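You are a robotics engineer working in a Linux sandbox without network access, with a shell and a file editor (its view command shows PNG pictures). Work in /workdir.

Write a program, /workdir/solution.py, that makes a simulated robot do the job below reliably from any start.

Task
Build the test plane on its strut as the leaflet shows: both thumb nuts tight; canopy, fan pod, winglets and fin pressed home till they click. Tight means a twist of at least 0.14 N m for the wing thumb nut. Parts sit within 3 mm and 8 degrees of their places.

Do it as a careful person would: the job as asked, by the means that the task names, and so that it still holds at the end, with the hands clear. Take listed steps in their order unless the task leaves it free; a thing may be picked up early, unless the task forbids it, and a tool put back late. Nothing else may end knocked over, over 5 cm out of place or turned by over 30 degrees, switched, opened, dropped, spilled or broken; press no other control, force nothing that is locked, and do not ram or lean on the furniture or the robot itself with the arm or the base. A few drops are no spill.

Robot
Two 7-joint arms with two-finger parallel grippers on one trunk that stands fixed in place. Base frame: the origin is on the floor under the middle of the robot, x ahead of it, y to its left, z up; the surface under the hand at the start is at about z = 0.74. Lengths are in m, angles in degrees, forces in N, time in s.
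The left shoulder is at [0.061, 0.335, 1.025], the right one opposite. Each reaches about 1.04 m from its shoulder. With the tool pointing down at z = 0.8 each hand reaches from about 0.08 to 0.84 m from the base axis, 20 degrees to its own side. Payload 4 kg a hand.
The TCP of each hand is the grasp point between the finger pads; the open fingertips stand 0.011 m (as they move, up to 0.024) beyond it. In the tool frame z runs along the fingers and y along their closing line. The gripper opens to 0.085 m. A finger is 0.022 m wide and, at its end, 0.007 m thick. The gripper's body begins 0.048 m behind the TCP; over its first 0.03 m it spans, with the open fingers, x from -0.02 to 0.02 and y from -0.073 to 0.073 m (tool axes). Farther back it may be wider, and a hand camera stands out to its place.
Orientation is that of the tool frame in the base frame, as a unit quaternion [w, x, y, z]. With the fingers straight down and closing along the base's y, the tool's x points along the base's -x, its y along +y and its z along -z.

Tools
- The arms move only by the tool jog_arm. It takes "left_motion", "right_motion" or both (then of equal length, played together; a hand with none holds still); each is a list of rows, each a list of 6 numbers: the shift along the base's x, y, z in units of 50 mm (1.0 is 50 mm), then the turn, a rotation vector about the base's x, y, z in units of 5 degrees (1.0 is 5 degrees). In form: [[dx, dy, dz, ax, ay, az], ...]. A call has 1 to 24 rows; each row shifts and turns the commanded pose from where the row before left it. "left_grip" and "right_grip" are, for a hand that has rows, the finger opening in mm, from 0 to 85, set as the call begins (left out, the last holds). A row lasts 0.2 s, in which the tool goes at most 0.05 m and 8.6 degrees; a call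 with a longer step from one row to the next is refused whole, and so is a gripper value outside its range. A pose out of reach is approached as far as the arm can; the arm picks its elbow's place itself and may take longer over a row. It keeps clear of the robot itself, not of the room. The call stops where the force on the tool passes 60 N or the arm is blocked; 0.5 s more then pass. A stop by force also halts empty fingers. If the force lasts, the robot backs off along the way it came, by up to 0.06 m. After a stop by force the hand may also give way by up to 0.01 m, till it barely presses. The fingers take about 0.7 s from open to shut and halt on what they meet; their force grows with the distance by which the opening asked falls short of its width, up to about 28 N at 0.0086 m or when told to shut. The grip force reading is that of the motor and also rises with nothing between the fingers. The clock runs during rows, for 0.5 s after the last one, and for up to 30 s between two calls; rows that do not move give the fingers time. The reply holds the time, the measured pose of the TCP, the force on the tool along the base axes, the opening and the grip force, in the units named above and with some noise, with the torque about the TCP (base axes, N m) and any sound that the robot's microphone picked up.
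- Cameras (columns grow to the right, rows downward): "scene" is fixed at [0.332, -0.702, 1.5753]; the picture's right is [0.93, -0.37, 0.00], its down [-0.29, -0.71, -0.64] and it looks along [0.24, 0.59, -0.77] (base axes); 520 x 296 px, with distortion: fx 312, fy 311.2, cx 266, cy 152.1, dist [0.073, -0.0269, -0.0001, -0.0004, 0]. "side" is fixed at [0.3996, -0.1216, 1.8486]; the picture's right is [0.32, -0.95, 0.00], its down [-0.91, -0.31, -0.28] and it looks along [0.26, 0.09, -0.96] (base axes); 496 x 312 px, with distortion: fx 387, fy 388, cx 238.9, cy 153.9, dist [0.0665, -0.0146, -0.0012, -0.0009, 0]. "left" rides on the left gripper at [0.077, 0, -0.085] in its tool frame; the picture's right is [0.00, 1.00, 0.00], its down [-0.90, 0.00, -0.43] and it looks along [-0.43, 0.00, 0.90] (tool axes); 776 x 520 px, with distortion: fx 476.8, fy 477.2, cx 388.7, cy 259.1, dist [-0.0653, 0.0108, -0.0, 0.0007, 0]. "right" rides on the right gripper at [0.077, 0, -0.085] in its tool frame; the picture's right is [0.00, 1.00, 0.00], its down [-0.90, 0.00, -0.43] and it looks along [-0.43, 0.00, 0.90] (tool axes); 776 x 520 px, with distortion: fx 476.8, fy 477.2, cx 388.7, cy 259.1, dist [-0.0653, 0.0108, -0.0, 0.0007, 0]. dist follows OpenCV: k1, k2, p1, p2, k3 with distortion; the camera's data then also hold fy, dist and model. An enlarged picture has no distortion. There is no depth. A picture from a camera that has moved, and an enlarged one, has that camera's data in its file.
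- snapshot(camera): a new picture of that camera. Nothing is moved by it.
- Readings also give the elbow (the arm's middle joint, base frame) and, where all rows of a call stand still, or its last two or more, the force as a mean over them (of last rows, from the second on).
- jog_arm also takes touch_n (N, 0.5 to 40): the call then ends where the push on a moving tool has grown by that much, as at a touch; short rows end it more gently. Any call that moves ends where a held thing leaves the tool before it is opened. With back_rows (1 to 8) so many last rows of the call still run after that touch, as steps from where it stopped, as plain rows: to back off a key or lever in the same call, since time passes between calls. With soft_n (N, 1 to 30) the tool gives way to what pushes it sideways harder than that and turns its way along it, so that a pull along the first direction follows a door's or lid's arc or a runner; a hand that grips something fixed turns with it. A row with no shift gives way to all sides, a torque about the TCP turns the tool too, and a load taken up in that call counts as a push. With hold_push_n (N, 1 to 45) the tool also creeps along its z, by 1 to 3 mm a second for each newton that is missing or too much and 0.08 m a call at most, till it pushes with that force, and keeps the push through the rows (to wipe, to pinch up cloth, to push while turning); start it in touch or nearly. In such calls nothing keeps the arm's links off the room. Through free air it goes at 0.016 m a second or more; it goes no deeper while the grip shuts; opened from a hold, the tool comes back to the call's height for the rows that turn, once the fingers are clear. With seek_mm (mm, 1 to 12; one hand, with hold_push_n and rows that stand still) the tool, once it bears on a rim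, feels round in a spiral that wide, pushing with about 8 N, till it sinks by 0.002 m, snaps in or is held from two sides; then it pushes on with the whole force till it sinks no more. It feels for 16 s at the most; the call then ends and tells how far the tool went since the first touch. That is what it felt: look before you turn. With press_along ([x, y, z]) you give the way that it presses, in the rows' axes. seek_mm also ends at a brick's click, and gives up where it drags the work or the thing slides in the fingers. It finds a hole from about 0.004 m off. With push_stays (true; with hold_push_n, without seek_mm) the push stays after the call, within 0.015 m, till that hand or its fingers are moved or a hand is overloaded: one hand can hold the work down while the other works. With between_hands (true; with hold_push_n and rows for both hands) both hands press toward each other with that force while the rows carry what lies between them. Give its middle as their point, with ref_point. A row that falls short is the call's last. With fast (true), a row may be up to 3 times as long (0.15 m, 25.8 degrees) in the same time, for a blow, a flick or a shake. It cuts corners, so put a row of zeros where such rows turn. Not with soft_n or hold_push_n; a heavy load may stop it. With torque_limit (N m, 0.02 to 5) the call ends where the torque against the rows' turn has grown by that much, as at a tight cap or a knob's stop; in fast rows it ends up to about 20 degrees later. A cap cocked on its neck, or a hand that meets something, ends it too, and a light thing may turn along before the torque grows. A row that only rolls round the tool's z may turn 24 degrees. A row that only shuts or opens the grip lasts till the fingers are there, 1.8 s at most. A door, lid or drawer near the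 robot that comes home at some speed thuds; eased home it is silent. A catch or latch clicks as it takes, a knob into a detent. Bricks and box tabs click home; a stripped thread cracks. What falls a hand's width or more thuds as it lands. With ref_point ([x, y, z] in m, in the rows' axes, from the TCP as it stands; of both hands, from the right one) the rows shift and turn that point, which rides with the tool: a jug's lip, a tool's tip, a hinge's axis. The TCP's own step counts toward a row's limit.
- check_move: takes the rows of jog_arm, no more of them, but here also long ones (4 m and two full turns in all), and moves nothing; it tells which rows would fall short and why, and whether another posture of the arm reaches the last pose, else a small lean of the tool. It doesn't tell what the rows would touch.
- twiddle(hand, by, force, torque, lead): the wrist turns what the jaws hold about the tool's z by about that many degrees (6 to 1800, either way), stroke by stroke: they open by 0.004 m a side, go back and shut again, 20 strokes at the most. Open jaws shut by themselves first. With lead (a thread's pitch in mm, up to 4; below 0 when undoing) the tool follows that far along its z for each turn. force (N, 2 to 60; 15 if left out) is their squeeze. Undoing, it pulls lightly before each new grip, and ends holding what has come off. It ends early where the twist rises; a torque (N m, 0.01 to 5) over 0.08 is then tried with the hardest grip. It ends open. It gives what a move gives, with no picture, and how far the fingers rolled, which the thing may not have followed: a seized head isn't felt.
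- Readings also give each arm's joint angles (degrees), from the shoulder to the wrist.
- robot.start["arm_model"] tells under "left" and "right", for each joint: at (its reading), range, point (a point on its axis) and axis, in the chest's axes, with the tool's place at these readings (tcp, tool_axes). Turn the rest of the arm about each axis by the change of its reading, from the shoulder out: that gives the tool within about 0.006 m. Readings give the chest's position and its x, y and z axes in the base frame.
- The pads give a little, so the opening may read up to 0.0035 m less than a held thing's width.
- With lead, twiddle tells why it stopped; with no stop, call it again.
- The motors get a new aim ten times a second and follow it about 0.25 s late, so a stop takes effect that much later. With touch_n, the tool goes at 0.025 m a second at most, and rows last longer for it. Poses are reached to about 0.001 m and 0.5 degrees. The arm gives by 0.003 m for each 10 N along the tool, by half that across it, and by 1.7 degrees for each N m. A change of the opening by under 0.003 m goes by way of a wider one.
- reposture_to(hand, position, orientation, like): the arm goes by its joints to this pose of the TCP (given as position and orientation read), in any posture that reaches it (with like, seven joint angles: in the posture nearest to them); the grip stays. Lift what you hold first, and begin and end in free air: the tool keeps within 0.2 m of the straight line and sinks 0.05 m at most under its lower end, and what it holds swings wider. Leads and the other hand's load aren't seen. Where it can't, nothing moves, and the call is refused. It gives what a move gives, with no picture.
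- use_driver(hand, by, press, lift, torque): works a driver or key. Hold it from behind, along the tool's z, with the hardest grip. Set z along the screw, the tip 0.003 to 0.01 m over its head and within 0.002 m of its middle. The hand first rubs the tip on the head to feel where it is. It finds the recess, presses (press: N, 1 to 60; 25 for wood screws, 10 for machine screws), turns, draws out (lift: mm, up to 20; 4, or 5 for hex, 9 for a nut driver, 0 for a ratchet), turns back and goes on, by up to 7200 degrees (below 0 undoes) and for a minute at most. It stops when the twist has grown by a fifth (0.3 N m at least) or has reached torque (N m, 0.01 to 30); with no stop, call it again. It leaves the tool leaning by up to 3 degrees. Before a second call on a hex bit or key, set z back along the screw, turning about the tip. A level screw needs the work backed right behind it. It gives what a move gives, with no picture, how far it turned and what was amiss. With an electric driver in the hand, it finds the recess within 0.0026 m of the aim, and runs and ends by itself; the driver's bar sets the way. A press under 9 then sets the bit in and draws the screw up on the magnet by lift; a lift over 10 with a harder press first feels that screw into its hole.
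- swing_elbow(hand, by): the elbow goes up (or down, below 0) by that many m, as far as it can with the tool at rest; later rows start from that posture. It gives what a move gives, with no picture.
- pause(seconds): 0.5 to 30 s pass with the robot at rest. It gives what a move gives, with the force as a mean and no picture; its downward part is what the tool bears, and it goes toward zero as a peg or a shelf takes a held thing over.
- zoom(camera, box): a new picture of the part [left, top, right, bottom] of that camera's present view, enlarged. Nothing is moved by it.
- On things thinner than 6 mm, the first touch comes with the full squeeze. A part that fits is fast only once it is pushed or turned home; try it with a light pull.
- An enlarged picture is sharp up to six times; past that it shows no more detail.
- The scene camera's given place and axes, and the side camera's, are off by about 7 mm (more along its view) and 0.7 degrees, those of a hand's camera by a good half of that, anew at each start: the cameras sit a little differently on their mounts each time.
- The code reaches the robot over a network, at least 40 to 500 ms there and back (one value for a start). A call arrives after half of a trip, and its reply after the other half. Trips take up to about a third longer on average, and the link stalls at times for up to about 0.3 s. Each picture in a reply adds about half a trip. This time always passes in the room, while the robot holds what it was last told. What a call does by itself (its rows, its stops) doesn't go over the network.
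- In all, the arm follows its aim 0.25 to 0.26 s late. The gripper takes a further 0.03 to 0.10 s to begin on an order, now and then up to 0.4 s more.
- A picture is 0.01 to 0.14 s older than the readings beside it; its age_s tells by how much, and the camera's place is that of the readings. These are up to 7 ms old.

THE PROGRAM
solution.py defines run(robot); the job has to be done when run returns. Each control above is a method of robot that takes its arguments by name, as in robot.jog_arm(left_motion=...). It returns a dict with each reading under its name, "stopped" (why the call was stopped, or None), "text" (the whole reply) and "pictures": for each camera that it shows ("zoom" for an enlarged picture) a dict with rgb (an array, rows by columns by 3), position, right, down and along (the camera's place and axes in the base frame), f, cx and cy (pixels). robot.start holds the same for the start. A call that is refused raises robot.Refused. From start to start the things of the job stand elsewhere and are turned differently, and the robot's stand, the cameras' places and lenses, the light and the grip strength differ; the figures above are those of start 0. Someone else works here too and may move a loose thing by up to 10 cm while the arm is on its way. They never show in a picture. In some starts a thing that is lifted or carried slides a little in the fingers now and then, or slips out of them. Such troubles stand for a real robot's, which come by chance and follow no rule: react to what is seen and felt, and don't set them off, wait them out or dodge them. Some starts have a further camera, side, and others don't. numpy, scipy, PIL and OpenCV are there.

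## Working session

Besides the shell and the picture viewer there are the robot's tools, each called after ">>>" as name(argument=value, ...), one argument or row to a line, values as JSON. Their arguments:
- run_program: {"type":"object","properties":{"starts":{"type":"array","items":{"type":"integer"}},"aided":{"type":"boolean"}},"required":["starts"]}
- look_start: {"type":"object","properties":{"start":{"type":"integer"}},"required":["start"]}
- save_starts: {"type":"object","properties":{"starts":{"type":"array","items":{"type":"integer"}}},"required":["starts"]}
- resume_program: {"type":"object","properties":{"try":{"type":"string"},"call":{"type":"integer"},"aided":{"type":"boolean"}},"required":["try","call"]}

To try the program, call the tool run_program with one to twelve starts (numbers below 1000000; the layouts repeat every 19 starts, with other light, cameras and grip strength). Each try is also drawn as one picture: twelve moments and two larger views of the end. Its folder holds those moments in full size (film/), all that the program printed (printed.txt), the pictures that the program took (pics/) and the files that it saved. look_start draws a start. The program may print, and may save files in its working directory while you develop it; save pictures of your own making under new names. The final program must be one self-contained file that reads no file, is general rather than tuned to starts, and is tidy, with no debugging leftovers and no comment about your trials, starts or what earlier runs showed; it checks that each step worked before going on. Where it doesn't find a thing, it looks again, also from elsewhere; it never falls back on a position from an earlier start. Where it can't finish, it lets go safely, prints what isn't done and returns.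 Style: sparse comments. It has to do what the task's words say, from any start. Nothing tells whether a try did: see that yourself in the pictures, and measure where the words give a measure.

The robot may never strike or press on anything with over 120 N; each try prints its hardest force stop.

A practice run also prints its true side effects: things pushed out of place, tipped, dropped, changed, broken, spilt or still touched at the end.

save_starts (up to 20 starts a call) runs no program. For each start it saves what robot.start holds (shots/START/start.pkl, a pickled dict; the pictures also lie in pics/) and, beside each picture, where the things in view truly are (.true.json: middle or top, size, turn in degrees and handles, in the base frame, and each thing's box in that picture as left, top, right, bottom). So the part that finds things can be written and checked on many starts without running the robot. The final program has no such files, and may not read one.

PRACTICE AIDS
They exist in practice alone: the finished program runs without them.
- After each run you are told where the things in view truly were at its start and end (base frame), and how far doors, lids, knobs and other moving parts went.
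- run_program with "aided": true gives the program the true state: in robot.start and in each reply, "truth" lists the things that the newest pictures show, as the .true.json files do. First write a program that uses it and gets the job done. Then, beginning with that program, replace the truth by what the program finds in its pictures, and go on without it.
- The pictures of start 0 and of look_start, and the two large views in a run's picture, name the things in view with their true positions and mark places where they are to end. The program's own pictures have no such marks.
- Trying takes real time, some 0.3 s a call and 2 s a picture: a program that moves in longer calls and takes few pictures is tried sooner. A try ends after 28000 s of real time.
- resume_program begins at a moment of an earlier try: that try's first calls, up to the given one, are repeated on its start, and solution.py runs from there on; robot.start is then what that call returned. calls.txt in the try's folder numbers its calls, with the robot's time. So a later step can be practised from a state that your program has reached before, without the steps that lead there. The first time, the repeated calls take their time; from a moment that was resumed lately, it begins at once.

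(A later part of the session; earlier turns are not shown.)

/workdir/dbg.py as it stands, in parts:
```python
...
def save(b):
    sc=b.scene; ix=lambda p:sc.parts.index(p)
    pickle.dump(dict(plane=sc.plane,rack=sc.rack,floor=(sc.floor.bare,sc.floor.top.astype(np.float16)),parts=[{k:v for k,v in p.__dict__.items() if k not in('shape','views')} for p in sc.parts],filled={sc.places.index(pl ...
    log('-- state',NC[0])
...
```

```bash
cd /workdir && sed -n 1,290p src/g_build.py
```

```text
# ---------------------------------------------------------------- the job

NUT_WIDTH, TIGHT = 19.7, 0.2


class Dropped(Trouble):
    """The part has left the fingers."""


class Builder:
    def __init__(self, robot):
        self.ear = Ear()
        self.hands = [Hand(robot, side, robot.start, self.ear) for side in ("left", "right")]
        self.scene = self.planner = None
        self.wide_views, self.tight = [], set()

    # Looking

    def use(self, hand):
        for other in self.hands:
            if other is not hand and norm(other.aim[:3, 3] - other.home[:3, 3]) > 0.02:
                other.travel([other.home])
        return hand

    def nearer_first(self, point):
        return sorted(self.hands, key=lambda hand: norm(point - hand.shoulder))

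    def look(self, target, distance, yaw, lean, hands=None, radius=None):
        """A picture of the target from the side `yaw`, or None if no hand gets there."""
        for hand in hands or self.nearer_first(target):
            T = hand.viewpoint(target, distance, yaw, lean)
            if T is None:
                continue
            if self.planner and self.planner.space(None).gap(steps([T, hand.overhead(T)]), gripper(85), 0, 0.01) < 4 * MM:
                continue
            try:
                self.use(hand).travel([T], grip=85)
            except Trouble:
                continue
            if radius:
                return hand.picture(target, radius)
            self.wide_views.append(hand.picture())
            return self.wide_views[-1]
        return None

    def overviews(self, plane):
        for along, x in ((-0.43, 0.42), (-0.27, 0.5), (-0.3, 0.77), (0.27, 0.77), (0.29, 0.48)):
            yield np.r_[x, plane[1, 3] + along, TABLE_Z], 0.42, 0, 20

    def survey(self):
        for hand in sorted(self.hands, key=lambda hand: abs(hand.at[1, 3] - hand.shoulder[1])):
            hand.reposture(hand.viewpoint(np.r_[0.62, 0.8 * hand.shoulder[1], TABLE_Z], 0.5, 0, 25.4))
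            self.wide_views.append(hand.picture())
        plane = find_fuselage(self.wide_views)
        for y in (0, 0.5, -0.5):
            if plane is None:
                self.look(np.r_[0.62, y, TABLE_Z], 0.42, 0, 20)
                plane = find_fuselage(self.wide_views)
        if plane is None:
            raise Trouble("the fuselage is not to be seen")
        fits, overviews = [], list(self.overviews(plane))
        for hand in self.hands[::-1]:
            for overview in [o for o in overviews if self.nearer_first(o[0])[0] is hand]:
                self.look(*overview)
            for aside in (0, 25, -25):
                for yaw, distance in ((-125, 0.3), (-45, 0.19), (45, 0.3), (125, 0.19)):
                    self.look(plane[:3, 3], distance, heading(plane[:3, 3] - hand.shoulder) + yaw + aside, 0, [hand])
                fit = calibrate([view for view in self.wide_views if view.mount is hand.mount], plane)
                if fit.score > 0.45:
                    break
            fits.append(fit)
        if min(fit.score for fit in fits) < 0.3:
            raise Trouble("the cameras' pictures do not fit the fuselage")
        plane = shifted(fits[0].T, (fits[1].T - fits[0].T)[:3, 3] / 2)
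        for hand, fit in zip(self.hands[::-1], fits):
            hand.offset = (fit.T - plane)[:3, 3] * [1, 1, 0]
            hand.aim = shifted(hand.aim, -hand.offset)
            for view in self.wide_views:
                if view.mount is hand.mount:
                    view.stated = shifted(view.stated, -hand.offset)
        scene = self.scene = Scene(plane, leaflet())
        scene.find_rack(self.wide_views)
        for part in scene.parts[::-1]:
            scene.find_racked(part, self.wide_views)
        for part in scene.parts:
            if part.kind in ASKEW:
                scene.recognise(part, self.wide_views)
        self.map_floor()
        self.planner = Planner(scene, self.hands)

    def map_floor(self):
        self.scene.floor = Floor(self.wide_views, self.scene.things() + self.scene.traces)

    def lookouts(self, near):
        plane = self.scene.plane
        if near is not None:
            for yaw in (0, 90, -90):
                yield np.r_[near[:2], TABLE_Z], 0.3, yaw, 15 * (not yaw)
        yield from self.overviews(plane)
        for yaw, along in itertools.product((180, 90, -90, 0), (-0.15, 0.1)):
            yield apply(plane, [along, 0, -DECK_HEIGHT]), 0.3, yaw, -15
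        for x, along in itertools.product((0.36, 0.92), (-0.45, -0.15, 0.15, 0.4)):
            yield np.r_[x, plane[1, 3] + along, TABLE_Z], 0.36, 0, 20

    def search(self, part):
        """Looks for a lost part where it was last, then everywhere."""
        scene, views, rays, tried, near = self.scene, [], [], [], part.last_seen
        place = self.planner.place_for(part)
        if near is not None and norm((scene.seat(place)[:3, 3] - near)[:2]) < 0.05 and place is self.next_task()[1]:
            self.finish(part, place)
        for view in filter(None, (self.look(*lookout) for lookout in self.lookouts(near) if part.T is None)):
            views.append(view)
            if scene.rack is None:
                scene.find_rack(views)
            scene.find_racked(part, views)
            if part.T is None and part.kind in PROPPED and not part.fell and len(views) > 1:
                scene.recognise(part, views[-4:])
            latest = scene.rays(part, view)
            for point in scene.sightings(part, latest, rays)[:3]:
                if part.T is None and sum(norm(point - other) < 0.015 for other in tried) < 2:
                    tried.append(point)
                    self.examine(part, point, views)
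            rays += latest
        part.sought = part.T is None
        self.map_floor()

    def examine(self, part, point, views):
        """Takes close views of what may be the part."""
        views = best_views(views, part.shape, pose(point - part.shape.middle), self.scene.things([part]), 3)
        score, T = max(itertools.chain(*self.scene.guesses(part, point, views), [(0, None)]), key=lambda guess: guess[0])
        if score > 0.4:
            part.T = T
            views = list(itertools.islice(self.close_views(part, EY, -5, 0.5), 2))
            part.T = None
            if len(views) > 1:
                self.scene.identify(part, point, views)

    def close_views(self, part, side, lean, share=0.7):
        """Enlarged views of the part, first from one side of it and the opposite one, then from others."""
        others, distance, taken = self.scene.things([part]), 0.2 + 0.6 * part.shape.radius, []
        for more, yaw in itertools.product((0, 15), (0, 180, 25, 155, -25, 205, 60, 120, -60, 240)):
            for hand in self.nearer_first(part.centre):
                T = hand.viewpoint(part.centre, distance, heading(side) + yaw, lean + more)
                if T is None:
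                    continue
                hand.lens.stated = T @ CAMERA_IN_TOOL
                if all(angle(hand.lens.T[:3, 2], view.T[:3, 2]) > 25 for view in taken) and \
                        shown_share(hand.lens, part.shape, part.T, others) > share:
                    view = self.look(part.centre, distance, heading(side) + yaw, lean + more, [hand], part.shape.radius + 0.01)
                    if view:
                        taken.append(view)
                        yield view
                        break

    def study(self, part):
        """Sees from its flanks which end of the canopy slopes more, or how a wing or tailplane leans."""
        scene, canopy, views = self.scene, part.kind == "canopy", []
        for view in self.close_views(part, part.T[:3, int(canopy)], -25 if canopy else -5):
            views.append(view)
            if canopy or len(views) > 1:
                best, other = scene.either_end(part, part.T, views, [2, 1.5, 1, 0.7] if canopy else [6, 4, 3, 2, 1.5, 1, 0.7])
                if best.score < 0.3:
                    part.lose(part.centre)
                    raise Trouble(f"the {part.kind} has moved")
                if best.score > other.score + 0.08 / len(views) or not canopy:
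                    scene.settle(part, best.T, views)
                    part.studied = True
                    return

    def find_top(self, part):
        """Sees by its label which way up a fallen brick is."""
        for view in self.close_views(part, part.T[:3, 2] + 0.01 * EX, -25 * (abs(part.T[2, 2]) < 0.7)):
            for T, other in itertools.permutations(part.T @ twin for twin in twins(part.kind)):
                label = find_edges(view, LABELS[part.kind], T, 0.7 * MM, self.scene.things([part]))
                if label and len(label["at"]) > 10 and unit(view.T[:3, 3] - part.centre) @ T[:3, 2] > 0.5:
                    part.T, part.studied = T if label["strength"].mean() > 0.4 else other, True
                    return

    # Handling

    def carry(self, hand, width, way_in, way_out=()):
        try:
            hand.travel(way_in, way_out)
        finally:
            self.still_held(hand, width)

    def still_held(self, hand, width):
        if hand.opening < max(1.5, width / 2 - 3) or "left the tool" in (hand.reply["stopped"] or ""):
            raise Dropped("a part slipped out of the fingers")

    def leave(self, hand, way):
        """Opens the fingers and withdraws them."""
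        hand.grip(max(way.opening, hand.opening + 7))
        shift = (hand.at - way.poses[0])[:3, 3]
        hand.follow([(hand.within_reach(shifted(T, shift)), 20 * MM) for T in way.poses[1:]])

    def pick(self, part, move):
        """Takes the part; gives the poses by which it is to be lifted."""
        hand, (way, out), planned, grasp = self.use(move.hand), move.pick, part.T, move.grasp
        hand.travel(way.poses[-1:], grip=way.opening)
        if not self.scene.check(part, hand.picture(part.centre, part.shape.radius + 0.02)):
            part.lose(part.centre)
            raise Trouble(f"the {part.kind} has moved")
        distance, turning = apart(planned, part.T)
        if distance > 4 * MM or turning > 5:
            raise Trouble(f"the {part.kind} lies otherwise than planned")
        goal, *poses = [hand.within_reach(part.T @ inv(planned) @ T, 3 * MM) for T in way.poses]
        gap = self.scene.floor.gap_under(apply(goal, gripper(round(grasp.width)).corners))
        flat = apply(part.T, part.shape.corners)[:, 2].max() < TABLE_Z + 11 * MM
        goal = shifted(goal, EZ * np.clip((0.4 - 0.8 * flat) * MM - gap, -2 * MM * flat, 2 * MM))
        near = shifted(goal, 5 * MM * unit((poses[0] - goal)[:3, 3]))
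        if hand.follow([(T, 8 * MM) for T in poses[-2::-1] + [near]], rest=0, touch_n=4):
            if hand.line(goal, 2.5 * MM, rest=0, touch_n=4):
                hand.home_in(goal, 1.1 * MM)
        reached = apart(hand.at, goal)[0] < 3 * MM
        if reached:
            hand.jog([STILL] * 3, 0)
        widths = [grasp.width] if grasp.square else [grasp.width + 3] + [pinch.width for pinch in PINCHES[part.kind]]
        wedge = 6 * (part.kind in PLATES and grasp.width > 5)
        if not reached or not max(1.5, min(widths) - 3.5 - 1.5 * wedge) < hand.opening < widths[0] + 3 + wedge:
            hand.failed.append(goal)
            hand.grip(way.opening)
            hand.follow([(T, 20 * MM) for T in poses])
            part.lose(part.centre)
            raise Trouble(f"the fingers missed the {part.kind}")
        shift = (hand.at - out.poses[0])[:3, 3]
        return [hand.within_reach(pose(T[:3, 3] + shift, hand.aim[:3, :3]), 3 * MM) for T in out.poses[1:]]

    def in_hand(self, hand, part, view, margin=0.25):
        """The held part's pose in the tool frame. It is taken to have slid if that fits the view better by the margin."""
        axes, closing, T = np.kron(np.eye(2), hand.at[:3, :3]), hand.at[:3, 1], hand.at @ part.hold
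        slack = axes * [1.5e-3, 5e-4, 2e-4, 0.004, 0.05 if part.kind in PROPPED else 0.01, 0.004]
        starts = [shifted(T, closing * y * MM) for y in (0, 1, -1)]
        edge_on = part.kind in PLATES and hand.opening < 8
        if part.kind in PLATES and not edge_on:
            # Held by its edges, a plate settles along their wedge and turns in its own plane.
            wedge = T[:3, 2] - closing * (closing @ T[:3, 2])
            starts += [shifted(T, wedge * along * MM) for along in (3, -3, -6, -9, -12)]
            slack = np.c_[slack, np.r_[wedge, 0, 0, 0] * 1.5e-3, np.r_[0, 0, 0, T[:3, 1]] * 0.05]
        firm = max((fit_edges([view], part.shape, start, slack, [2.5, 1.5, 1, 0.7, 0.5]) for start in starts),
                   key=lambda fit: fit.score - 10 * apart(fit.T, T)[0])
        T = shifted(T, closing * (closing @ (firm.T - T)[:3, 3]))
        starts = [shifted(T, -EZ * drop * MM) for drop in (0, 4, 8)]
        starts += [turned(T, turn(closing, a), hand.at[:3, 3]) for a in (10, -10, 20, -20) if not edge_on]
        slack = np.c_[axes * [5e-4, 5e-4, 5e-4, 0.006, 0.006 if edge_on else 0.1, 0.006], 3e-3 * np.eye(6)[2]]
        slid = max((fit_edges([view], part.shape, start, slack, [4, 3, 2, 1.5, 1, 0.7, 0.5]) for start in starts),
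                   key=lambda fit: fit.score * min(fit.count, 40))
        return inv(hand.at) @ (slid if slid.score > max(firm.score + margin, 0.7) and slid.count >= 25 else firm).T

    def lower(self, part, move):
        """Sets the held part down at the move's goal."""
        hand, goal = move.hand, move.goal @ inv(part.hold)
        if hand.line(shifted(goal, 6 * MM * EZ), 5 * MM, rest=0, touch_n=2):
            hand.line(shifted(goal, -2 * MM * EZ), 1.5 * MM, touch_n=1.5)
        self.still_held(hand, move.grasp.width)
        self.leave(hand, move.put[0])
        self.scene.settle(part, move.landing, [], part.depth)
        view = hand.picture(part.centre, part.shape.radius + 0.03)
        if not (move.grasp.square and apart(move.goal, move.landing)[1] < 30 and self.scene.check(part, view)):
            studied, before = part.studied, part.T
            part.lose(part.centre)
            if not part.fell and part.kind in ASKEW:
                self.scene.recognise(part, [view])
            if studied and part.kind == "canopy" and part.T is not None:
                half_turn = turned(part.T, turn(EZ, 180), part.centre)
                part.T, part.studied = min(part.T, half_turn, key=lambda T: apart(T, before)[1]), True

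    def set_down(self, part, move):
        if move.grasp.square:
            view = move.hand.picture(apply(move.hand.at @ part.hold, part.shape.middle), part.shape.radius + 0.02)
            part.hold = self.in_hand(move.hand, part, view)
        part.depth = 0.0
        self.lower(part, move)

    def aim_at(self, part, place, move, margin):
        """Measures the held part against its place; gives the pose of the tool that seats it, and the way up."""
        hand, scene = move.hand, self.scene
        between = (apply(hand.at @ part.hold, part.shape.middle) + scene.seat(place)[:3, 3]) / 2
        view = hand.picture(between, max(part.shape.radius, 0.04) + 0.02)
        hold = self.in_hand(hand, part, view, margin)
        seat = shifted(scene.aligned(place, view, [(part.shape, hand.at @ hold)]) @ place.T, place.short * EZ) @ move.offset
        return seat @ inv(hold), seat[:3, 2]

    def insert(self, part, place, move):
        """Brings the held part into its place and pushes it home."""
        hand, travel = move.hand, place.depth - place.short
        for attempt, margin in enumerate((0.25 - 0.15 * part.fell, 0.03, 1, 0.03)):
            goal, up = self.aim_at(part, place, move, margin)
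```

```bash
cd /workdir && sed -n 290,545p src/g_build.py
```

```text
            goal, up = self.aim_at(part, place, move, margin)
            for feel in (False, True):
                hand.line(shifted(goal, (travel + 2.5 * MM) * up), 10 * MM, rest=0, touch_n=8)
                self.still_held(hand, move.grasp.width)
                hand.line(shifted(goal, -2 * MM * up * (not place.short)), 2.5 * MM, touch_n=4)
                self.still_held(hand, move.grasp.width)
                touch = (hand.at - goal)[:3, 3] @ up
                if feel and touch > (2 * MM if place.clicks else 0.6 * travel) and not self.clicked():
                    hand.push(-up, 8, seek_mm=2.5)
                    self.still_held(hand, move.grasp.width)
                height, aside = (hand.at - goal)[:3, 3] @ up, norm(cross((hand.at - goal)[:3, 3], up))
                if self.clicked() or (height < max(0.6 * travel, touch - 0.5 * travel) and aside < 5 * MM):
                    if hand.force @ up < -2:
                        hand.push(-up, 2)
                    self.push_till_click(hand, -up, (10, 16) if place.clicks else (8,) * int(height > 1.5 * MM))
                    if self.clicked() or not place.clicks or (attempt and feel):
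                        return
            hand.line(hand.within_reach(shifted(goal, (travel + 15 * MM) * EZ), 3 * MM), 10 * MM, touch_n=12)
            self.still_held(hand, move.grasp.width)
        raise Trouble(f"the {part.kind} does not go into its place")

    def mount(self, part, place, move):
        self.ear.clicks = min(self.ear.clicks, self.scene.catches())
        self.insert(part, place, move)
        self.leave(move.hand, move.put[0])
        if not self.finish(part, place, heading(move.offset[:3, 0]), move.hand):
            raise Trouble(f"the {part.kind} is not home")

    def clicked(self):
        return self.ear.clicks > self.scene.catches()

    def push_till_click(self, hand, direction, forces):
        start = hand.at
        for force in forces:
            if not self.clicked() and (hand.at - start)[:3, 3] @ direction < 0.012:
                hand.push(direction, force)

    def over(self, point, opening):
        """The hand that gets its fingertips to the point with the least lean, and its pose."""
        options = []
        for hand, tilt in itertools.product(self.hands, np.arange(0, 25, 0.5)):
            arm = point - hand.shoulder
            R = turn(unit(cross(arm, EZ)), tilt) @ turn(EZ, heading(arm)) @ UPRIGHT
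            T = pose(point - tip_beyond(opening) * MM * R[:, 2], R)
            options.append((hand.strain(T) + tilt, hand, T))
        return min(options, key=lambda option: option[0])[1:]

    def press(self, part, place):
        """Presses on the part with the fingertips until there is a click."""
        hand, T = self.over(apply(part.T, np.array(place.press) * MM), 1)
        self.use(hand).travel([hand.within_reach(shifted(T, 12 * MM * EZ), 3 * MM)], grip=1)
        if not hand.line(shifted(T, -4 * MM * EZ), 2 * MM, touch_n=2):
            self.push_till_click(hand, -EZ, (10, 18, 26))
        hand.line(hand.within_reach(shifted(hand.at, 0.05 * EZ)))

    def finish(self, part, place, spin=0, hand=None):
        """Makes sure that a part that was let go at its place is home; tells whether it is."""
        T = shifted(self.scene.seat(place), EZ * place.short * (part.kind == "thumb nut")) @ pose(R=turn(EZ, spin))
        home = (place.clicks and self.clicked()) or self.sits(part, place, T, hand)
        if place.clicks:
            if not self.clicked() and part.T is not None:
                self.press(part, place)
            home = self.clicked()
            if home:
                self.scene.settle(part, T, [], place.depth)
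            elif part.T is not None:
                self.sits(part, place, T)
        if home:
            self.scene.fill(place, part)
            for hand in self.hands:
                hand.failed = []
        return home

    def recheck(self):
        """After a catch has popped, presses the part home again or counts it as not mounted."""
        scene = self.scene
        for place, part in list(scene.filled.items()):
            if place.clicks and self.ear.clicks < scene.catches():
                if self.sits(part, place, scene.seat(place)):
                    self.press(part, place)
                else:
                    scene.empty(place)
        self.ear.clicks = max(self.ear.clicks, scene.catches())

    def sits(self, part, place, T, hand=None):
        """Measures the part against its base, first from where the hand is; tells whether it is at T."""
        self.scene.settle(part, T, [], place.depth)
        plate, best = part.kind in PLATES, None
        first = [hand.picture(part.centre, max(part.shape.radius, 0.04) + 0.02)] if hand and not plate else []
        for view in itertools.chain(first, itertools.islice(self.close_views(part, T[:3, 1], -25 * plate, 0.3), 2)):
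            found = self.scene.in_place(part, place, view)
            best = found if found is not None else best
            if found is not None and apart(found, T)[0] < 2.2 * MM and angle(found[:3, 2], T[:3, 2]) < 6:
                part.T = found
                return True
        part.T = best
        if best is None:
            part.lose(T[:3, 3])
        return False

    def shift(self, part, place, move):
        hand, width = move.hand, move.grasp.width
        way_out = self.pick(part, move)
        start, hold = part.T, inv(hand.at) @ part.T
        if move.grasp.square:
            hold = turned(hold, swing(hold[:3, :3] @ move.grasp.T[:3, 1], EY), np.zeros(3))
            hold = shifted(hold, -EY * (hold @ move.grasp.T)[1, 3])
        part.T, part.hold = None, hold
        try:
            try:
                self.carry(hand, width, move.put[1].poses[:0:-1], way_out)
                if move.offset is None:
                    self.set_down(part, move)
                else:
                    self.mount(part, place, move)
            except Dropped:
                raise
            except Trouble:
                hand.failed.append(move.put[0].poses[0])
                if hand.holding:
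                    self.carry(hand, width, move.pick[1].poses[:0:-1])
                    self.lower(part, Move(hand, move.grasp, move.pick, start, move.pick, 0))
                raise
        except Trouble as trouble:
            if hand.holding:
                if not isinstance(trouble, Dropped):
                    self.let_go(hand)
                part.lose(hand.at[:3, 3])
                part.fell, hand.holding = True, False
            raise

    def drag(self, part, move):
        hand, (way,), (out,) = self.use(move.hand), move.pick, move.put
        part.lose(apply(move.goal, part.shape.middle))
        hand.travel(way.poses[-1:], grip=1)
        hand.failed.append(way.poses[0])
        if hand.follow([(T, 8 * MM) for T in way.poses[-2::-1]], touch_n=4) or apart(hand.at, way.poses[0])[0] < 4 * MM:
            hand.push(-EZ, 3)
            hand.line(shifted(hand.aim, (out.poses[0] - way.poses[0])[:3, 3]), 5 * MM, hold_push_n=3, press_along=[0, 0, -1])
            hand.aim = hand.at
            way = out
        hand.follow([(T, 10 * MM) for T in way.poses], touch_n=10)

    def let_go(self, hand):
        """Lowers what the hand holds until it touches, and leaves it there."""
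        hand.line(shifted(hand.aim, EZ * (TABLE_Z - hand.aim[2, 3])), 10 * MM, touch_n=2)
        hand.grip(hand.opening + 12)
        hand.line(hand.overhead(hand.at))

    def tighten(self, place):
        nut, seat = self.scene.filled[place], self.scene.seat(place)
        height = max((nut.T - seat)[2, 3], 0)
        hand, T = self.over(seat[:3, 3] + (5.5 * MM + height) * EZ, NUT_WIDTH)
        low = shifted(T, -height * EZ)
        wide, light, tight = NUT_WIDTH + 6.5, NUT_WIDTH - 3.5, False
        back = low @ pose(R=turn(EZ, -90))
        self.use(hand).travel([hand.within_reach(shifted(back, 0.035 * EZ))], grip=wide + 4)
        if not hand.line(shifted(back, height * EZ), 5 * MM, touch_n=4):
            hand.line(hand.within_reach(shifted(back, 0.06 * EZ)))
            raise Trouble("the fingers do not get round the thumb nut")
        for stroke in range(30):
            hand.home_in(shifted(back, height * EZ), 0.9 * MM)
            if not hand.roll(180, light, torque_limit=0.06) or stroke > 14:
                hand.grip(wide)
                hand.line(shifted(low, height * EZ))
                tight = hand.twist(TIGHT)
            height = max(height - THREAD_PITCH / 2, 0)
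            if tight:
                break
            hand.roll(-90 - (heading((inv(low) @ hand.aim)[:3, 0]) + 135) % 360 + 135, wide)
        hand.line(hand.within_reach(shifted(hand.at, 0.06 * EZ)))
        if not (self.sits(nut, place, seat, hand) and tight):
            if nut.T is None:
                self.scene.empty(place)
            raise Trouble("a thumb nut does not get tight")
        self.tight.add(place)

    def step(self, place):
        """One move towards filling the place."""
        scene = self.scene
        parts = [p for p in scene.parts if p.kind == place.kind and not p.mounted]
        for part in scene.parts:
            if part.T is None and (not part.sought or part is parts[0] and all(p.T is None for p in parts)):
                self.search(part)
        if place in scene.filled:
            return
        part = next((p for p in parts if p.T is not None), None)
        if part is None:
            raise Trouble(f"the {place.kind} is not to be found")
        doubtful = part.kind == "canopy" or (part.kind in LABELS and part.fell)
        if not part.studied and (doubtful or part.kind in PROPPED):
            (self.find_top if part.kind in LABELS else self.study)(part)
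        choice = (part, self.planner.relay(part, place)) if doubtful and not part.studied else self.planner.choose(place)
        if not choice or not choice[1]:
            part.lose(part.centre)
            raise Trouble(f"no way to take the {place.kind}")
        if choice[1].grasp:
            self.shift(choice[0], place, choice[1])
        else:
            self.drag(*choice)

    def next_task(self):
        nuts = [place for place in self.scene.places if place.kind == "thumb nut"]
        for place in self.scene.places:
            if place not in self.scene.filled:
                return self.step, place
            for nut in nuts[::-1] if place is nuts[-1] else ():
                if nut not in self.tight:
                    return self.tighten, nut
        return None

    def inspect(self):
        """Looks over the finished plane; gives a new task if a part has gone from it."""
        view = self.look(self.scene.plane[:3, 3], 0.38, 0, 0)
        for place, part in list(self.scene.filled.items()) if view else ():
            if place.clicks or part.kind == "aerial":
                alike, area = likeness([(view, view.uncovered([]))], part.shape, part.T, False)
                if area > 100 * MM ** 2 and alike < 0.15:
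                    self.scene.empty(place)
                    part.lose(part.centre)
        return self.next_task()

    def build(self):
        tries = collections.Counter()
        while task := self.next_task() or self.inspect():
            tries[task] += 1
            if tries[task] > 14:
                raise Trouble(f"the {task[1].kind} does not get done")
            for action in functools.partial(*task), self.recheck:
                try:
                    action()
                except Trouble as trouble:
                    print("Trying again:", trouble)

    def not_done(self):
        places = self.scene.places if self.scene else leaflet()
        missing = [f"{place.kind} not mounted" for place in places if not self.scene or place not in self.scene.filled]
        return missing + ["thumb nut not tight" for place in places if place.kind == "thumb nut" and place not in self.tight]


def run(robot):
    builder = Builder(robot)
    try:
        builder.survey()
        builder.build()
    except (Trouble, robot.Refused) as error:
        print("Giving up:", error)
    for hand in builder.hands:
        try:
            if hand.at[2, 3] < TRAVEL_Z + 0.05:
                hand.travel([hand.home])
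        except Trouble as trouble:
            print("Not withdrawn:", trouble)
    print("Not done: " + ", ".join(builder.not_done()) if builder.not_done() else "The test plane is built.")
```

```bash
cd /workdir && grep -n '!!\|relay\|PRESS\|FOUND\|DRAG\|TOP\|sightings\|guesses\|picture' runs/036_start65/log.txt | cut -c1-200 | sed -n 14,90p; ls runs/036_start65 | head -80
```

```text
38:#37 picture v037 wide
41:#40 picture v040 wide
68:#44 picture v044 zoom
76:!! TROUBLE a part slipped out of the fingers
77:!! step a part slipped out of the fingers
82:#53 picture v053 wide
83:  sightings nose weight 6 0 [[942.0, -183.0, 748.0]] true ([0.939, -0.183, 0.747], 49.0, 90)
84:  guesses [ 942. -183.  748.] [[0.89, 0.88], [0.89, 0.89]] 0.8s
87:#56 picture v056 zoom
91:#60 picture v060 zoom
92:  sightings nose weight 0 2 [] true ([0.939, -0.183, 0.747], 49.0, 90)
93:  guesses [ 942. -183.  748.] [[0.46, 0.46], [0.44, 0.44]] 1.1s
94:!! NOT IDENTIFIED nose weight [ 941.7 -183.2  748. ] up [0. 0. 1.] tilt 0 score 0.07 alike 0.39 4.5s true ([0.939, -0.183, 0.747], 49.0, 90)
98:#64 picture v064 wide
99:  sightings nose weight 4 6 [[942.0, -183.0, 747.0]] true ([0.939, -0.183, 0.747], 49.0, 90)
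100:  guesses [ 942. -183.  747.] [[0.9, 0.89], [0.9, 0.89]] 0.9s
103:#67 picture v067 zoom
107:#71 picture v071 zoom
108:  sightings nose weight 0 2 [] true ([0.939, -0.183, 0.747], 49.0, 90)
109:  guesses [ 942. -183.  747.] [[0.45, 0.44], [0.45, 0.44]] 0.9s
110:!! NOT IDENTIFIED nose weight [ 942.  -183.1  747. ] up [0. 0. 1.] tilt 0 score 0.13 alike 0.38 3.9s true ([0.939, -0.183, 0.747], 49.0, 90)
113:#74 picture v074 wide
114:  sightings nose weight 2 10 [[941.0, -183.0, 748.0]] true ([0.939, -0.183, 0.747], 49.0, 90)
116:#76 picture v076 wide
117:  sightings nose weight 6 12 [] true ([0.939, -0.183, 0.747], 49.0, 90)
120:#79 picture v079 wide
121:  sightings nose weight 0 18 [] true ([0.939, -0.183, 0.747], 49.0, 90)
123:#81 picture v081 wide
124:  sightings nose weight 12 18 [[942.0, -183.0, 747.0]] true ([0.939, -0.183, 0.747], 49.0, 90)
127:#84 picture v084 wide
128:  sightings nose weight 10 30 [] true ([0.939, -0.183, 0.747], 49.0, 90)
130:#86 picture v086 wide
131:  sightings nose weight 0 40 [] true ([0.939, -0.183, 0.747], 49.0, 90)
136:#91 picture v091 wide
137:  sightings nose weight 6 40 [[941.0, -182.0, 747.0], [789.0, 216.0, 773.0]] true ([0.939, -0.183, 0.747], 49.0, 90)
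138:  guesses [789. 216. 773.] [[], [0.3, 0.3]] 0.9s
144:#97 picture v097 wide
145:  sightings nose weight 14 46 [[786.0, 214.0, 773.0], [750.0, 27.0, 857.0]] true ([0.939, -0.183, 0.747], 49.0, 90)
146:  guesses [786. 214. 773.] [[], [0.29, 0.29]] 1.0s
147:  guesses [750.  27. 857.] [[], [0.03, 0.03]] 1.0s
152:#102 picture v102 wide
153:  sightings nose weight 0 60 [] true ([0.939, -0.183, 0.747], 49.0, 90)
158:#107 picture v107 wide
159:  sightings nose weight 4 60 [[790.0, 216.0, 773.0], [785.0, 264.0, 768.0], [775.0, 268.0, 783.0]] true ([0.939, -0.183, 0.747], 49.0, 90)
160:  guesses [785. 264. 768.] [[], [0.11, 0.11]] 1.3s
161:  guesses [775. 268. 783.] [[], [0.1, 0.1]] 1.2s
165:#111 picture v111 wide
166:  sightings nose weight 2 64 [[789.0, 216.0, 771.0], [800.0, 258.0, 752.0]] true ([0.939, -0.183, 0.747], 49.0, 90)
167:  guesses [800. 258. 752.] [[0.06, 0.06], [0.07, 0.07]] 1.4s
172:#116 picture v116 wide
173:  sightings nose weight 0 66 [] true ([0.939, -0.183, 0.747], 49.0, 90)
177:#120 picture v120 wide
178:  sightings nose weight 0 66 [] true ([0.939, -0.183, 0.747], 49.0, 90)
182:#124 picture v124 wide
183:  sightings nose weight 0 66 [] true ([0.939, -0.183, 0.747], 49.0, 90)
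186:#127 picture v127 wide
187:  sightings nose weight 2 66 [] true ([0.939, -0.183, 0.747], 49.0, 90)
190:#130 picture v130 wide
191:  sightings nose weight 0 68 [] true ([0.939, -0.183, 0.747], 49.0, 90)
195:#134 picture v134 wide
196:  sightings nose weight 0 68 [] true ([0.939, -0.183, 0.747], 49.0, 90)
199:#137 picture v137 wide
200:  sightings nose weight 0 68 [] true ([0.939, -0.183, 0.747], 49.0, 90)
204:#141 picture v141 wide
205:  sightings nose weight 2 68 [[939.0, -182.0, 748.0]] true ([0.939, -0.183, 0.747], 49.0, 90)
207:#143 picture v143 wide
208:  sightings nose weight 20 70 [[939.0, -183.0, 755.0]] true ([0.939, -0.183, 0.747], 49.0, 90)
211:#146 picture v146 wide
212:  sightings nose weight 8 90 [[871.0, 329.0, 748.0]] true ([0.939, -0.183, 0.747], 49.0, 90)
213:  guesses [871. 329. 748.] [[0.26, 0.26], [0.26, 0.26]] 1.3s
215:#148 picture v148 wide
216:  sightings nose weight 0 98 [] true ([0.939, -0.183, 0.747], 49.0, 90)
217:!! step the nose weight is not to be found
calls.txt
film
film.png
fits.pk
ident060.pk
ident071.pk
log.txt
pics
printed.txt
solution.py
state040.pk
state049.pk
v002.jpg
v002.pk
v004.jpg
v004.pk
v007.jpg
v007.pk
v009.jpg
v009.pk
v011.jpg
v011.pk
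v013.jpg
v013.pk
v016.jpg
v016.pk
v018.jpg
v018.pk
v022.jpg
v022.pk
v026.jpg
v026.pk
v028.jpg
v028.pk
v031.jpg
v031.pk
v034.jpg
v034.pk
v037.jpg
v037.pk
v040.jpg
v040.pk
v044.jpg
v044.pk
v053.jpg
v053.pk
v056.jpg
v056.pk
v060.jpg
v060.pk
v064.jpg
v064.pk
v067.jpg
v067.pk
v071.jpg
v071.pk
v074.jpg
v074.pk
v076.jpg
v076.pk
v079.jpg
v079.pk
v081.jpg
v081.pk
v084.jpg
v084.pk
v086.jpg
v086.pk
v091.jpg
v091.pk
v097.jpg
v097.pk
v102.jpg
v102.pk
v107.jpg
v107.pk
v111.jpg
v111.pk
v116.jpg
v116.pk
```

```bash
cd /workdir && cat dev.py | head -70; python3 - <<'E'
from PIL import Image
n=['v044','v053','v056','v060','v064','v074']
ims=[Image.open(f'runs/036_start65/{x}.jpg').resize((620,416)) for x in n]
W=Image.new('RGB',(1860,832))
for i,m in enumerate(ims): W.paste(m,((i%3)*620,(i//3)*416))
W.save('pics/m.png')
E
sed -n 60,82p runs/036_start65/log.txt | cut -c1-220
```

```text
import os; os.environ['OMP_NUM_THREADS']=os.environ['OPENBLAS_NUM_THREADS']='1'
import glob,pickle,sys,time
from PIL import Image, ImageDraw
def load(upto='z'):
    g={}
    src=''.join(open(f).read() for f in sorted(glob.glob('/workdir/src/*.py')) if f.split('/')[-1][0]<=upto)
    (not os.path.exists('/workdir/_all.py') or open('/workdir/_all.py').read()!=src) and open('/workdir/_all.py','w').write(src)
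load()
from _all import *
def pk(f): return pickle.load(open(f,'rb'))
def overlay(view,items,crop=True,size=600,others=(),gain=1.3):
    pts=[]
    for shape,T in items:
        s=shape.seen_edges(apply(inv(T),view.T[:3,3])); X=apply(T,shape.at[s]); X=X[~view.hidden(X,others)]
        pts.append(view.project(X))
    pts=np.vstack(pts)
    if crop and len(pts): lo=np.maximum(pts.min(0)-12,0).astype(int); hi=np.minimum(pts.max(0)+12,view.size).astype(int)
    else: lo=np.zeros(2,int); hi=view.size
    sc=size/max(hi-lo)
    im=Image.fromarray(np.clip(view.rgb[lo[1]:hi[1],lo[0]:hi[0]]*float(gain),0,255).astype(np.uint8)).resize(tuple(((hi-lo)*sc).astype(int)),Image.BICUBIC)
    d=ImageDraw.Draw(im)
    for p in (pts-lo+0.5)*sc-0.5: d.rectangle([p[0]-0.5,p[1]-0.5,p[0]+0.5,p[1]+0.5],fill=(255,0,255))
    return im
def stack(ims,out='/workdir/pics/m.png',cols=3):
    W=max(i.width for i in ims); rows=[ims[i:i+cols] for i in range(0,len(ims),cols)]
    im=Image.new('RGB',(max(sum(i.width for i in r) for r in rows),sum(max(i.height for i in r) for r in rows))); y=0
    for r in rows:
        x=0
        for i in r: im.paste(i,(x,y)); x+=i.width
        y+=max(i.height for i in r)
    im.save(out)
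def desc(T): return f"{np.round(T[:3,3]*1000,2)} ypr {np.round(Rotation.from_matrix(T[:3,:3]).as_euler('ZYX',degrees=True),2)}"
def rect(view,T,ra,rb,res=0.1,grid=5,gain=1.3):
    """picture rectified on the xy plane of pose T (mm)"""
    A=np.arange(ra[0],ra[1],res); B=np.arange(rb[1],rb[0],-res)
    X=np.stack(np.broadcast_arrays(A[None,:],B[:,None],0.),-1)*MM
    uv=view.project(apply(T,X)).astype(np.float32)
    im=Image.fromarray(np.clip(cv2.remap(view.rgb,uv[...,0],uv[...,1],cv2.INTER_CUBIC)*gain,0,255).astype(np.uint8))
    d=ImageDraw.Draw(im)
    for g in np.arange(np.ceil(ra[0]/grid),ra[1]/grid)*grid:
        x=(g-ra[0])/res; d.text((x-3,0),f'{g:.0f}',fill=(255,255,0))
        for h in np.arange(np.ceil(rb[0]/grid),rb[1]/grid)*grid:
            y=(rb[1]-h)/res; d.line([x-2,y,x+2,y],fill=(255,0,255)); d.line([x,y-2,x,y+2],fill=(255,0,255))
    for h in np.arange(np.ceil(rb[0]/grid),rb[1]/grid)*grid: d.text((0,(rb[1]-h)/res-5),f'{h:.0f}',fill=(255,255,0))
    return im
def fit_dims(build,P,groups,reach=1.0,free=None,prior=1.5):
    """one Gauss-Newton step on the dimensions P; groups: (views,T)"""
    from scipy.spatial import cKDTree
    shape=build(**P); keys=[k for k in P if free is None or k in free]
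    D=[]
    for k in keys:
        s2=build(**{**P,k:P[k]+0.02})
        key=lambda s:np.c_[s.at*1000,3*np.abs(s.along),2*(s.n1+s.n2)]
        j=cKDTree(key(s2)).query(key(shape))[1]
        d=(s2.at[j]-shape.at); d-=s2.along[j]*(d*s2.along[j]).sum(1)[:,None]; d/=0.02
        d[norm(d)>3*MM]=0; D.append(d)
    rows=[]; n=len(keys); ng=len(groups)
    for gi,(views,T,slack) in enumerate(groups):
        for v in views:
            e=find_edges(v,shape,T,reach*MM)
            if e is None: continue
            J=np.stack([((v.project(e["at"]+1e-4*a)-e["pixels"])*e["normal"]).sum(1) for a in np.eye(3)],1)/1e-4/e['scale']
            A=np.zeros((len(J),n+6*ng))
            A[:,:n]=np.stack([((d[e['seen']]@T[:3,:3].T)*J).sum(1) for d in D],1)*prior
            A[:,n+6*gi:n+6*gi+6]=np.c_[J,np.cross(e['at']-T[:3,3],J)]*slack
            rows.append(np.c_[A,e['offset']/e['scale'],e['strength']])
    rows=np.vstack(rows); A,r,s=rows[:,:-2],rows[:,-2],rows[:,-1]; step=np.zeros(A.shape[1])
    for width in np.array([.8,.5,.35,.3,.3])*reach*MM:
        w=s/(1+((r-A@step)/width)**2)**2/(0.5*MM)**2
        step=np.linalg.solve(A.T@(A*w[:,None])+np.eye(len(step)),A.T@(w*r))
  recognise nose weight 15 () {} [ 862.8 -191.5  740.1] [40.7  0.   0. ] 0.3s
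  recognise thumb nut 15 () {} [484.2  95.6 740. ] [0. 0. 0.] 0.5s
  recognise thumb nut 15 () {} [ 505.5 -122.1  740. ] [0. 0. 0.] 0.3s
-- state 40
== MOVE nose weight right mount w22 sqTrue tilt 20/20 cost 1.2 from [ 862.8 -191.5  740.1] [40.7  0.   0. ] to [625.1 167.5 815.4] [90.1  0.  -0. ]
#41 t103 jog_ l motion=15 -> [ 300.   332.  1053.6] tilt0 F [-0.5, 0.4, 0.9] w85.4 J [10. -2.]
#42 t107 jog_ r motion=13 grip=36.0 -> [ 812.6 -211.4  970.9] tilt20 F [0.2, 0.3, 0.1] w36.7 J [-8. 36.]
#43 t108 jog_ r motion=6 -> [ 838.7 -210.9  845. ] tilt20 F [0.9, 0.1, -0.7] w36.7 J [-8. 38.]
#44 picture v044 zoom
   fit check nose weight score 0.92 n56 moved [-1.   1.3  0. ] [-0.  -0.  -2.4]
   alike 0.9 407
#45 t112 jog_ r touch_n=4 motion=9 -> [ 854.4 -195.7  783. ] tilt20 F [0.9, 0.4, 1.0] w36.7 J [-7. 35.]
#46 t113 jog_ r touch_n=4 motion=2 -> [ 856.1 -195.7  779.3] tilt20 F [0.9, 0.0, 0.3] w36.7 J [-7. 35.]
#47 t114 jog_ r motion=1 -> [ 856.7 -194.2  778. ] tilt20 F [-0.9, 0.2, 0.4] w36.7 J [-7. 35.]
#48 t116 jog_ r motion=3 grip=0.0 -> [ 856.6 -194.3  777.8] tilt20 F [-0.1, -0.7, -0.6] w21.8 J [-7. 35.]
#49 t118 jog_ r motion=18 -> [ 815.5 -194.7  964.9] tilt21 F [0.9, 2.5, 1.3] w0.1 J [-8. 32.] stopped in row 10 (right hand): the held thing left the tool; 
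!! TROUBLE a part slipped out of the fingers
!! step a part slipped out of the fingers
-- state 49
#50 t120 jog_ r motion=6 grip=85.0 -> [ 801.5 -201.4  968.4] tilt20 F [0.2, -0.4, -0.1] w85.5 J [  5. -10.]
#51 t121 repo r  -> [ 801.  -198.   969.6] tilt20 F [0.3, -0.1, -0.5] w85.5 J [  0. -12.]
#52 t122 jog_ r motion=3 -> [ 800.2 -197.7  934.4] tilt20 F [0.1, 0.0, 0.1] w85.5 J [  0. -12.]
#53 picture v053 wide
```

View /workdir/pics/m.png

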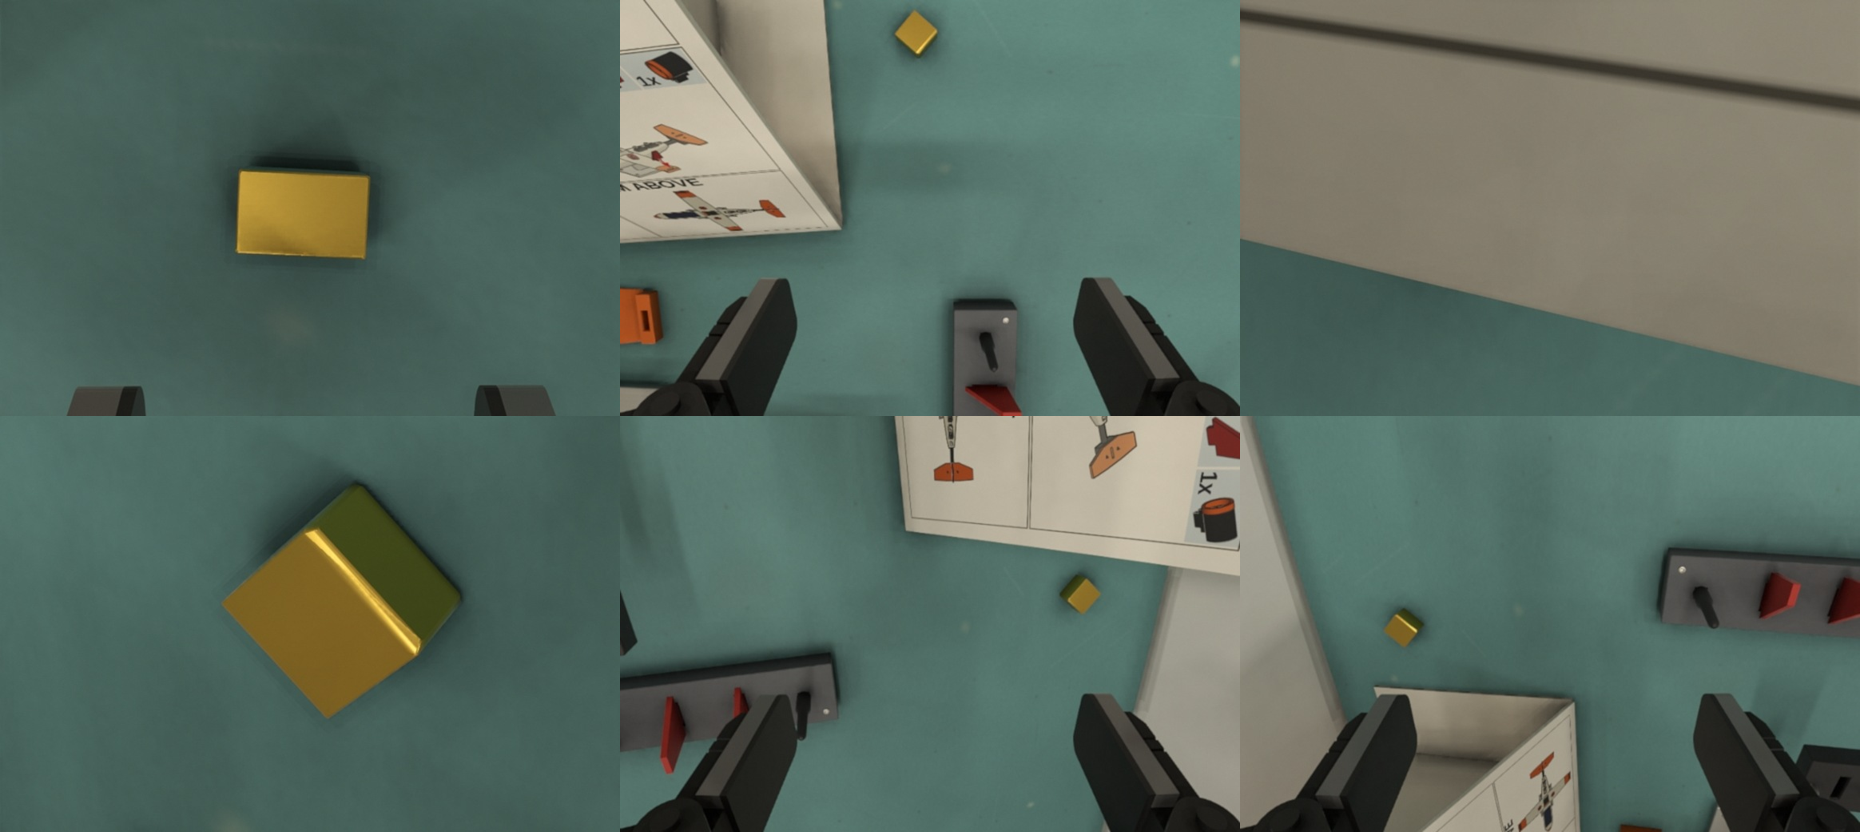

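```bash
cd /workdir && grep -n '!!\|relay\|PRESS\|FOUND\|DRAG\|TOP\|MOVE\|picture' runs/036_start67/log.txt | cut -c1-220 | tail -50; cat runs/036_start67/printed.txt | tail
```

```text
64:== MOVE nose weight right mount w22 sqTrue tilt 15/15 cost 0.8 from [ 716.9 -302.3  740. ] [106.7  -0.   -0. ] to [624.7 166.8 815.3] [-90.  -0.  -0.]
68:#44 picture v044 zoom
77:#51 picture v051 zoom
87:#59 picture v059 zoom
97:== MOVE battery left mount w23 sqTrue tilt 0/0 cost 0.5 from [ 382.4 -160.4  740.1] [133.5  -0.   -0. ] to [624.6 132.5 810.1] [90.  0.  0.]
102:#64 picture v064 zoom
112:#72 picture v072 zoom
119:#77 picture v077 zoom
129:== MOVE receiver right mount w24 sqTrue tilt 0/0 cost 0.6 from [ 744.1 -366.6  740.1] [ 5.5 -0.  -0. ] to [624.6  98.3 810.1] [90.  0.  0.]
133:#81 picture v081 zoom
141:#87 picture v087 zoom
148:#92 picture v092 zoom
158:== MOVE servo right mount w12 sqTrue tilt 0/0 cost 0.2 from [ 374.6 -300.1  740.2] [75.6 -0.   0. ] to [624.6 -16.9 804.8] [90.  0.  0.]
161:#95 picture v095 zoom
169:#101 picture v101 zoom
178:#108 picture v108 zoom
188:== MOVE servo right mount w12 sqTrue tilt 5/5 cost 0.4 from [ 759.  -109.   740.1] [-145.5    0.     0. ] to [624.5 -52.9 804.8] [90.  0.  0.]
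191:#111 picture v111 zoom
201:#119 picture v119 zoom
208:#124 picture v124 zoom
221:#128 picture v128 zoom
224:== MOVE canopy left mount w38 sqTrue tilt 0/0 cost 0.0 from [386.7 164.1 740.2] [-73.2   0.   -0. ] to [624.6 132.5 819.8] [90.  0.  0.]
227:#131 picture v131 zoom
238:#140 picture v140 zoom
249:#147 picture v147 zoom
254:#152 picture v152 zoom
259:== MOVE tailplane left mount w40 sqTrue tilt 10/10 cost 0.5 from [510.4 407.7 740.8] [113.2   0.    0. ] to [ 624.5 -141.3  819.8] [90.  0.  0.]
263:#156 picture v156 zoom
275:!! TROUBLE the fingers missed the tailplane
276:!! step the fingers missed the tailplane
280:#167 picture v167 wide
285:#170 picture v170 zoom
290:#175 picture v175 zoom
293:== FOUND tailplane [555.  472.2 743. ] up [-0.  0.  1.] tilt 0 score 0.96 alike 0.96 5.7s true ([0.556, 0.473, 0.742], -75.0, 0)
298:#180 picture v180 zoom
303:#185 picture v185 zoom
308:== MOVE tailplane left mount w40 sqTrue tilt 10/10 cost 1.5 from [555.2 472.  740.7] [105.3   0.    0. ] to [ 624.5 -141.3  819.8] [90.  0.  0.]
312:#189 picture v189 zoom
320:!! TROUBLE a part slipped out of the fingers
321:!! step a part slipped out of the fingers
326:#197 picture v197 wide
332:#201 picture v201 zoom
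336:#205 picture v205 zoom
339:== FOUND tailplane [716.3 -87.7 742.7] up [ 0. -0.  1.] tilt 0 score 0.87 alike 0.96 7.2s true ([0.717, -0.087, 0.742], 173.0, 180)
342:#208 picture v208 zoom
346:#212 picture v212 zoom
351:== MOVE tailplane right mount w40 sqTrue tilt 0/0 cost 0.0 from [715.6 -87.6 740.1] [-7.  0. -0.] to [ 624.5 -141.3  819.8] [90.  0.  0.]
355:#216 picture v216 zoom
363:!! TROUBLE a part slipped out of the fingers
364:!! step a part slipped out of the fingers
stopped on purpose
sim time 502.9 calls 220 pictures 48 cpu 57
```

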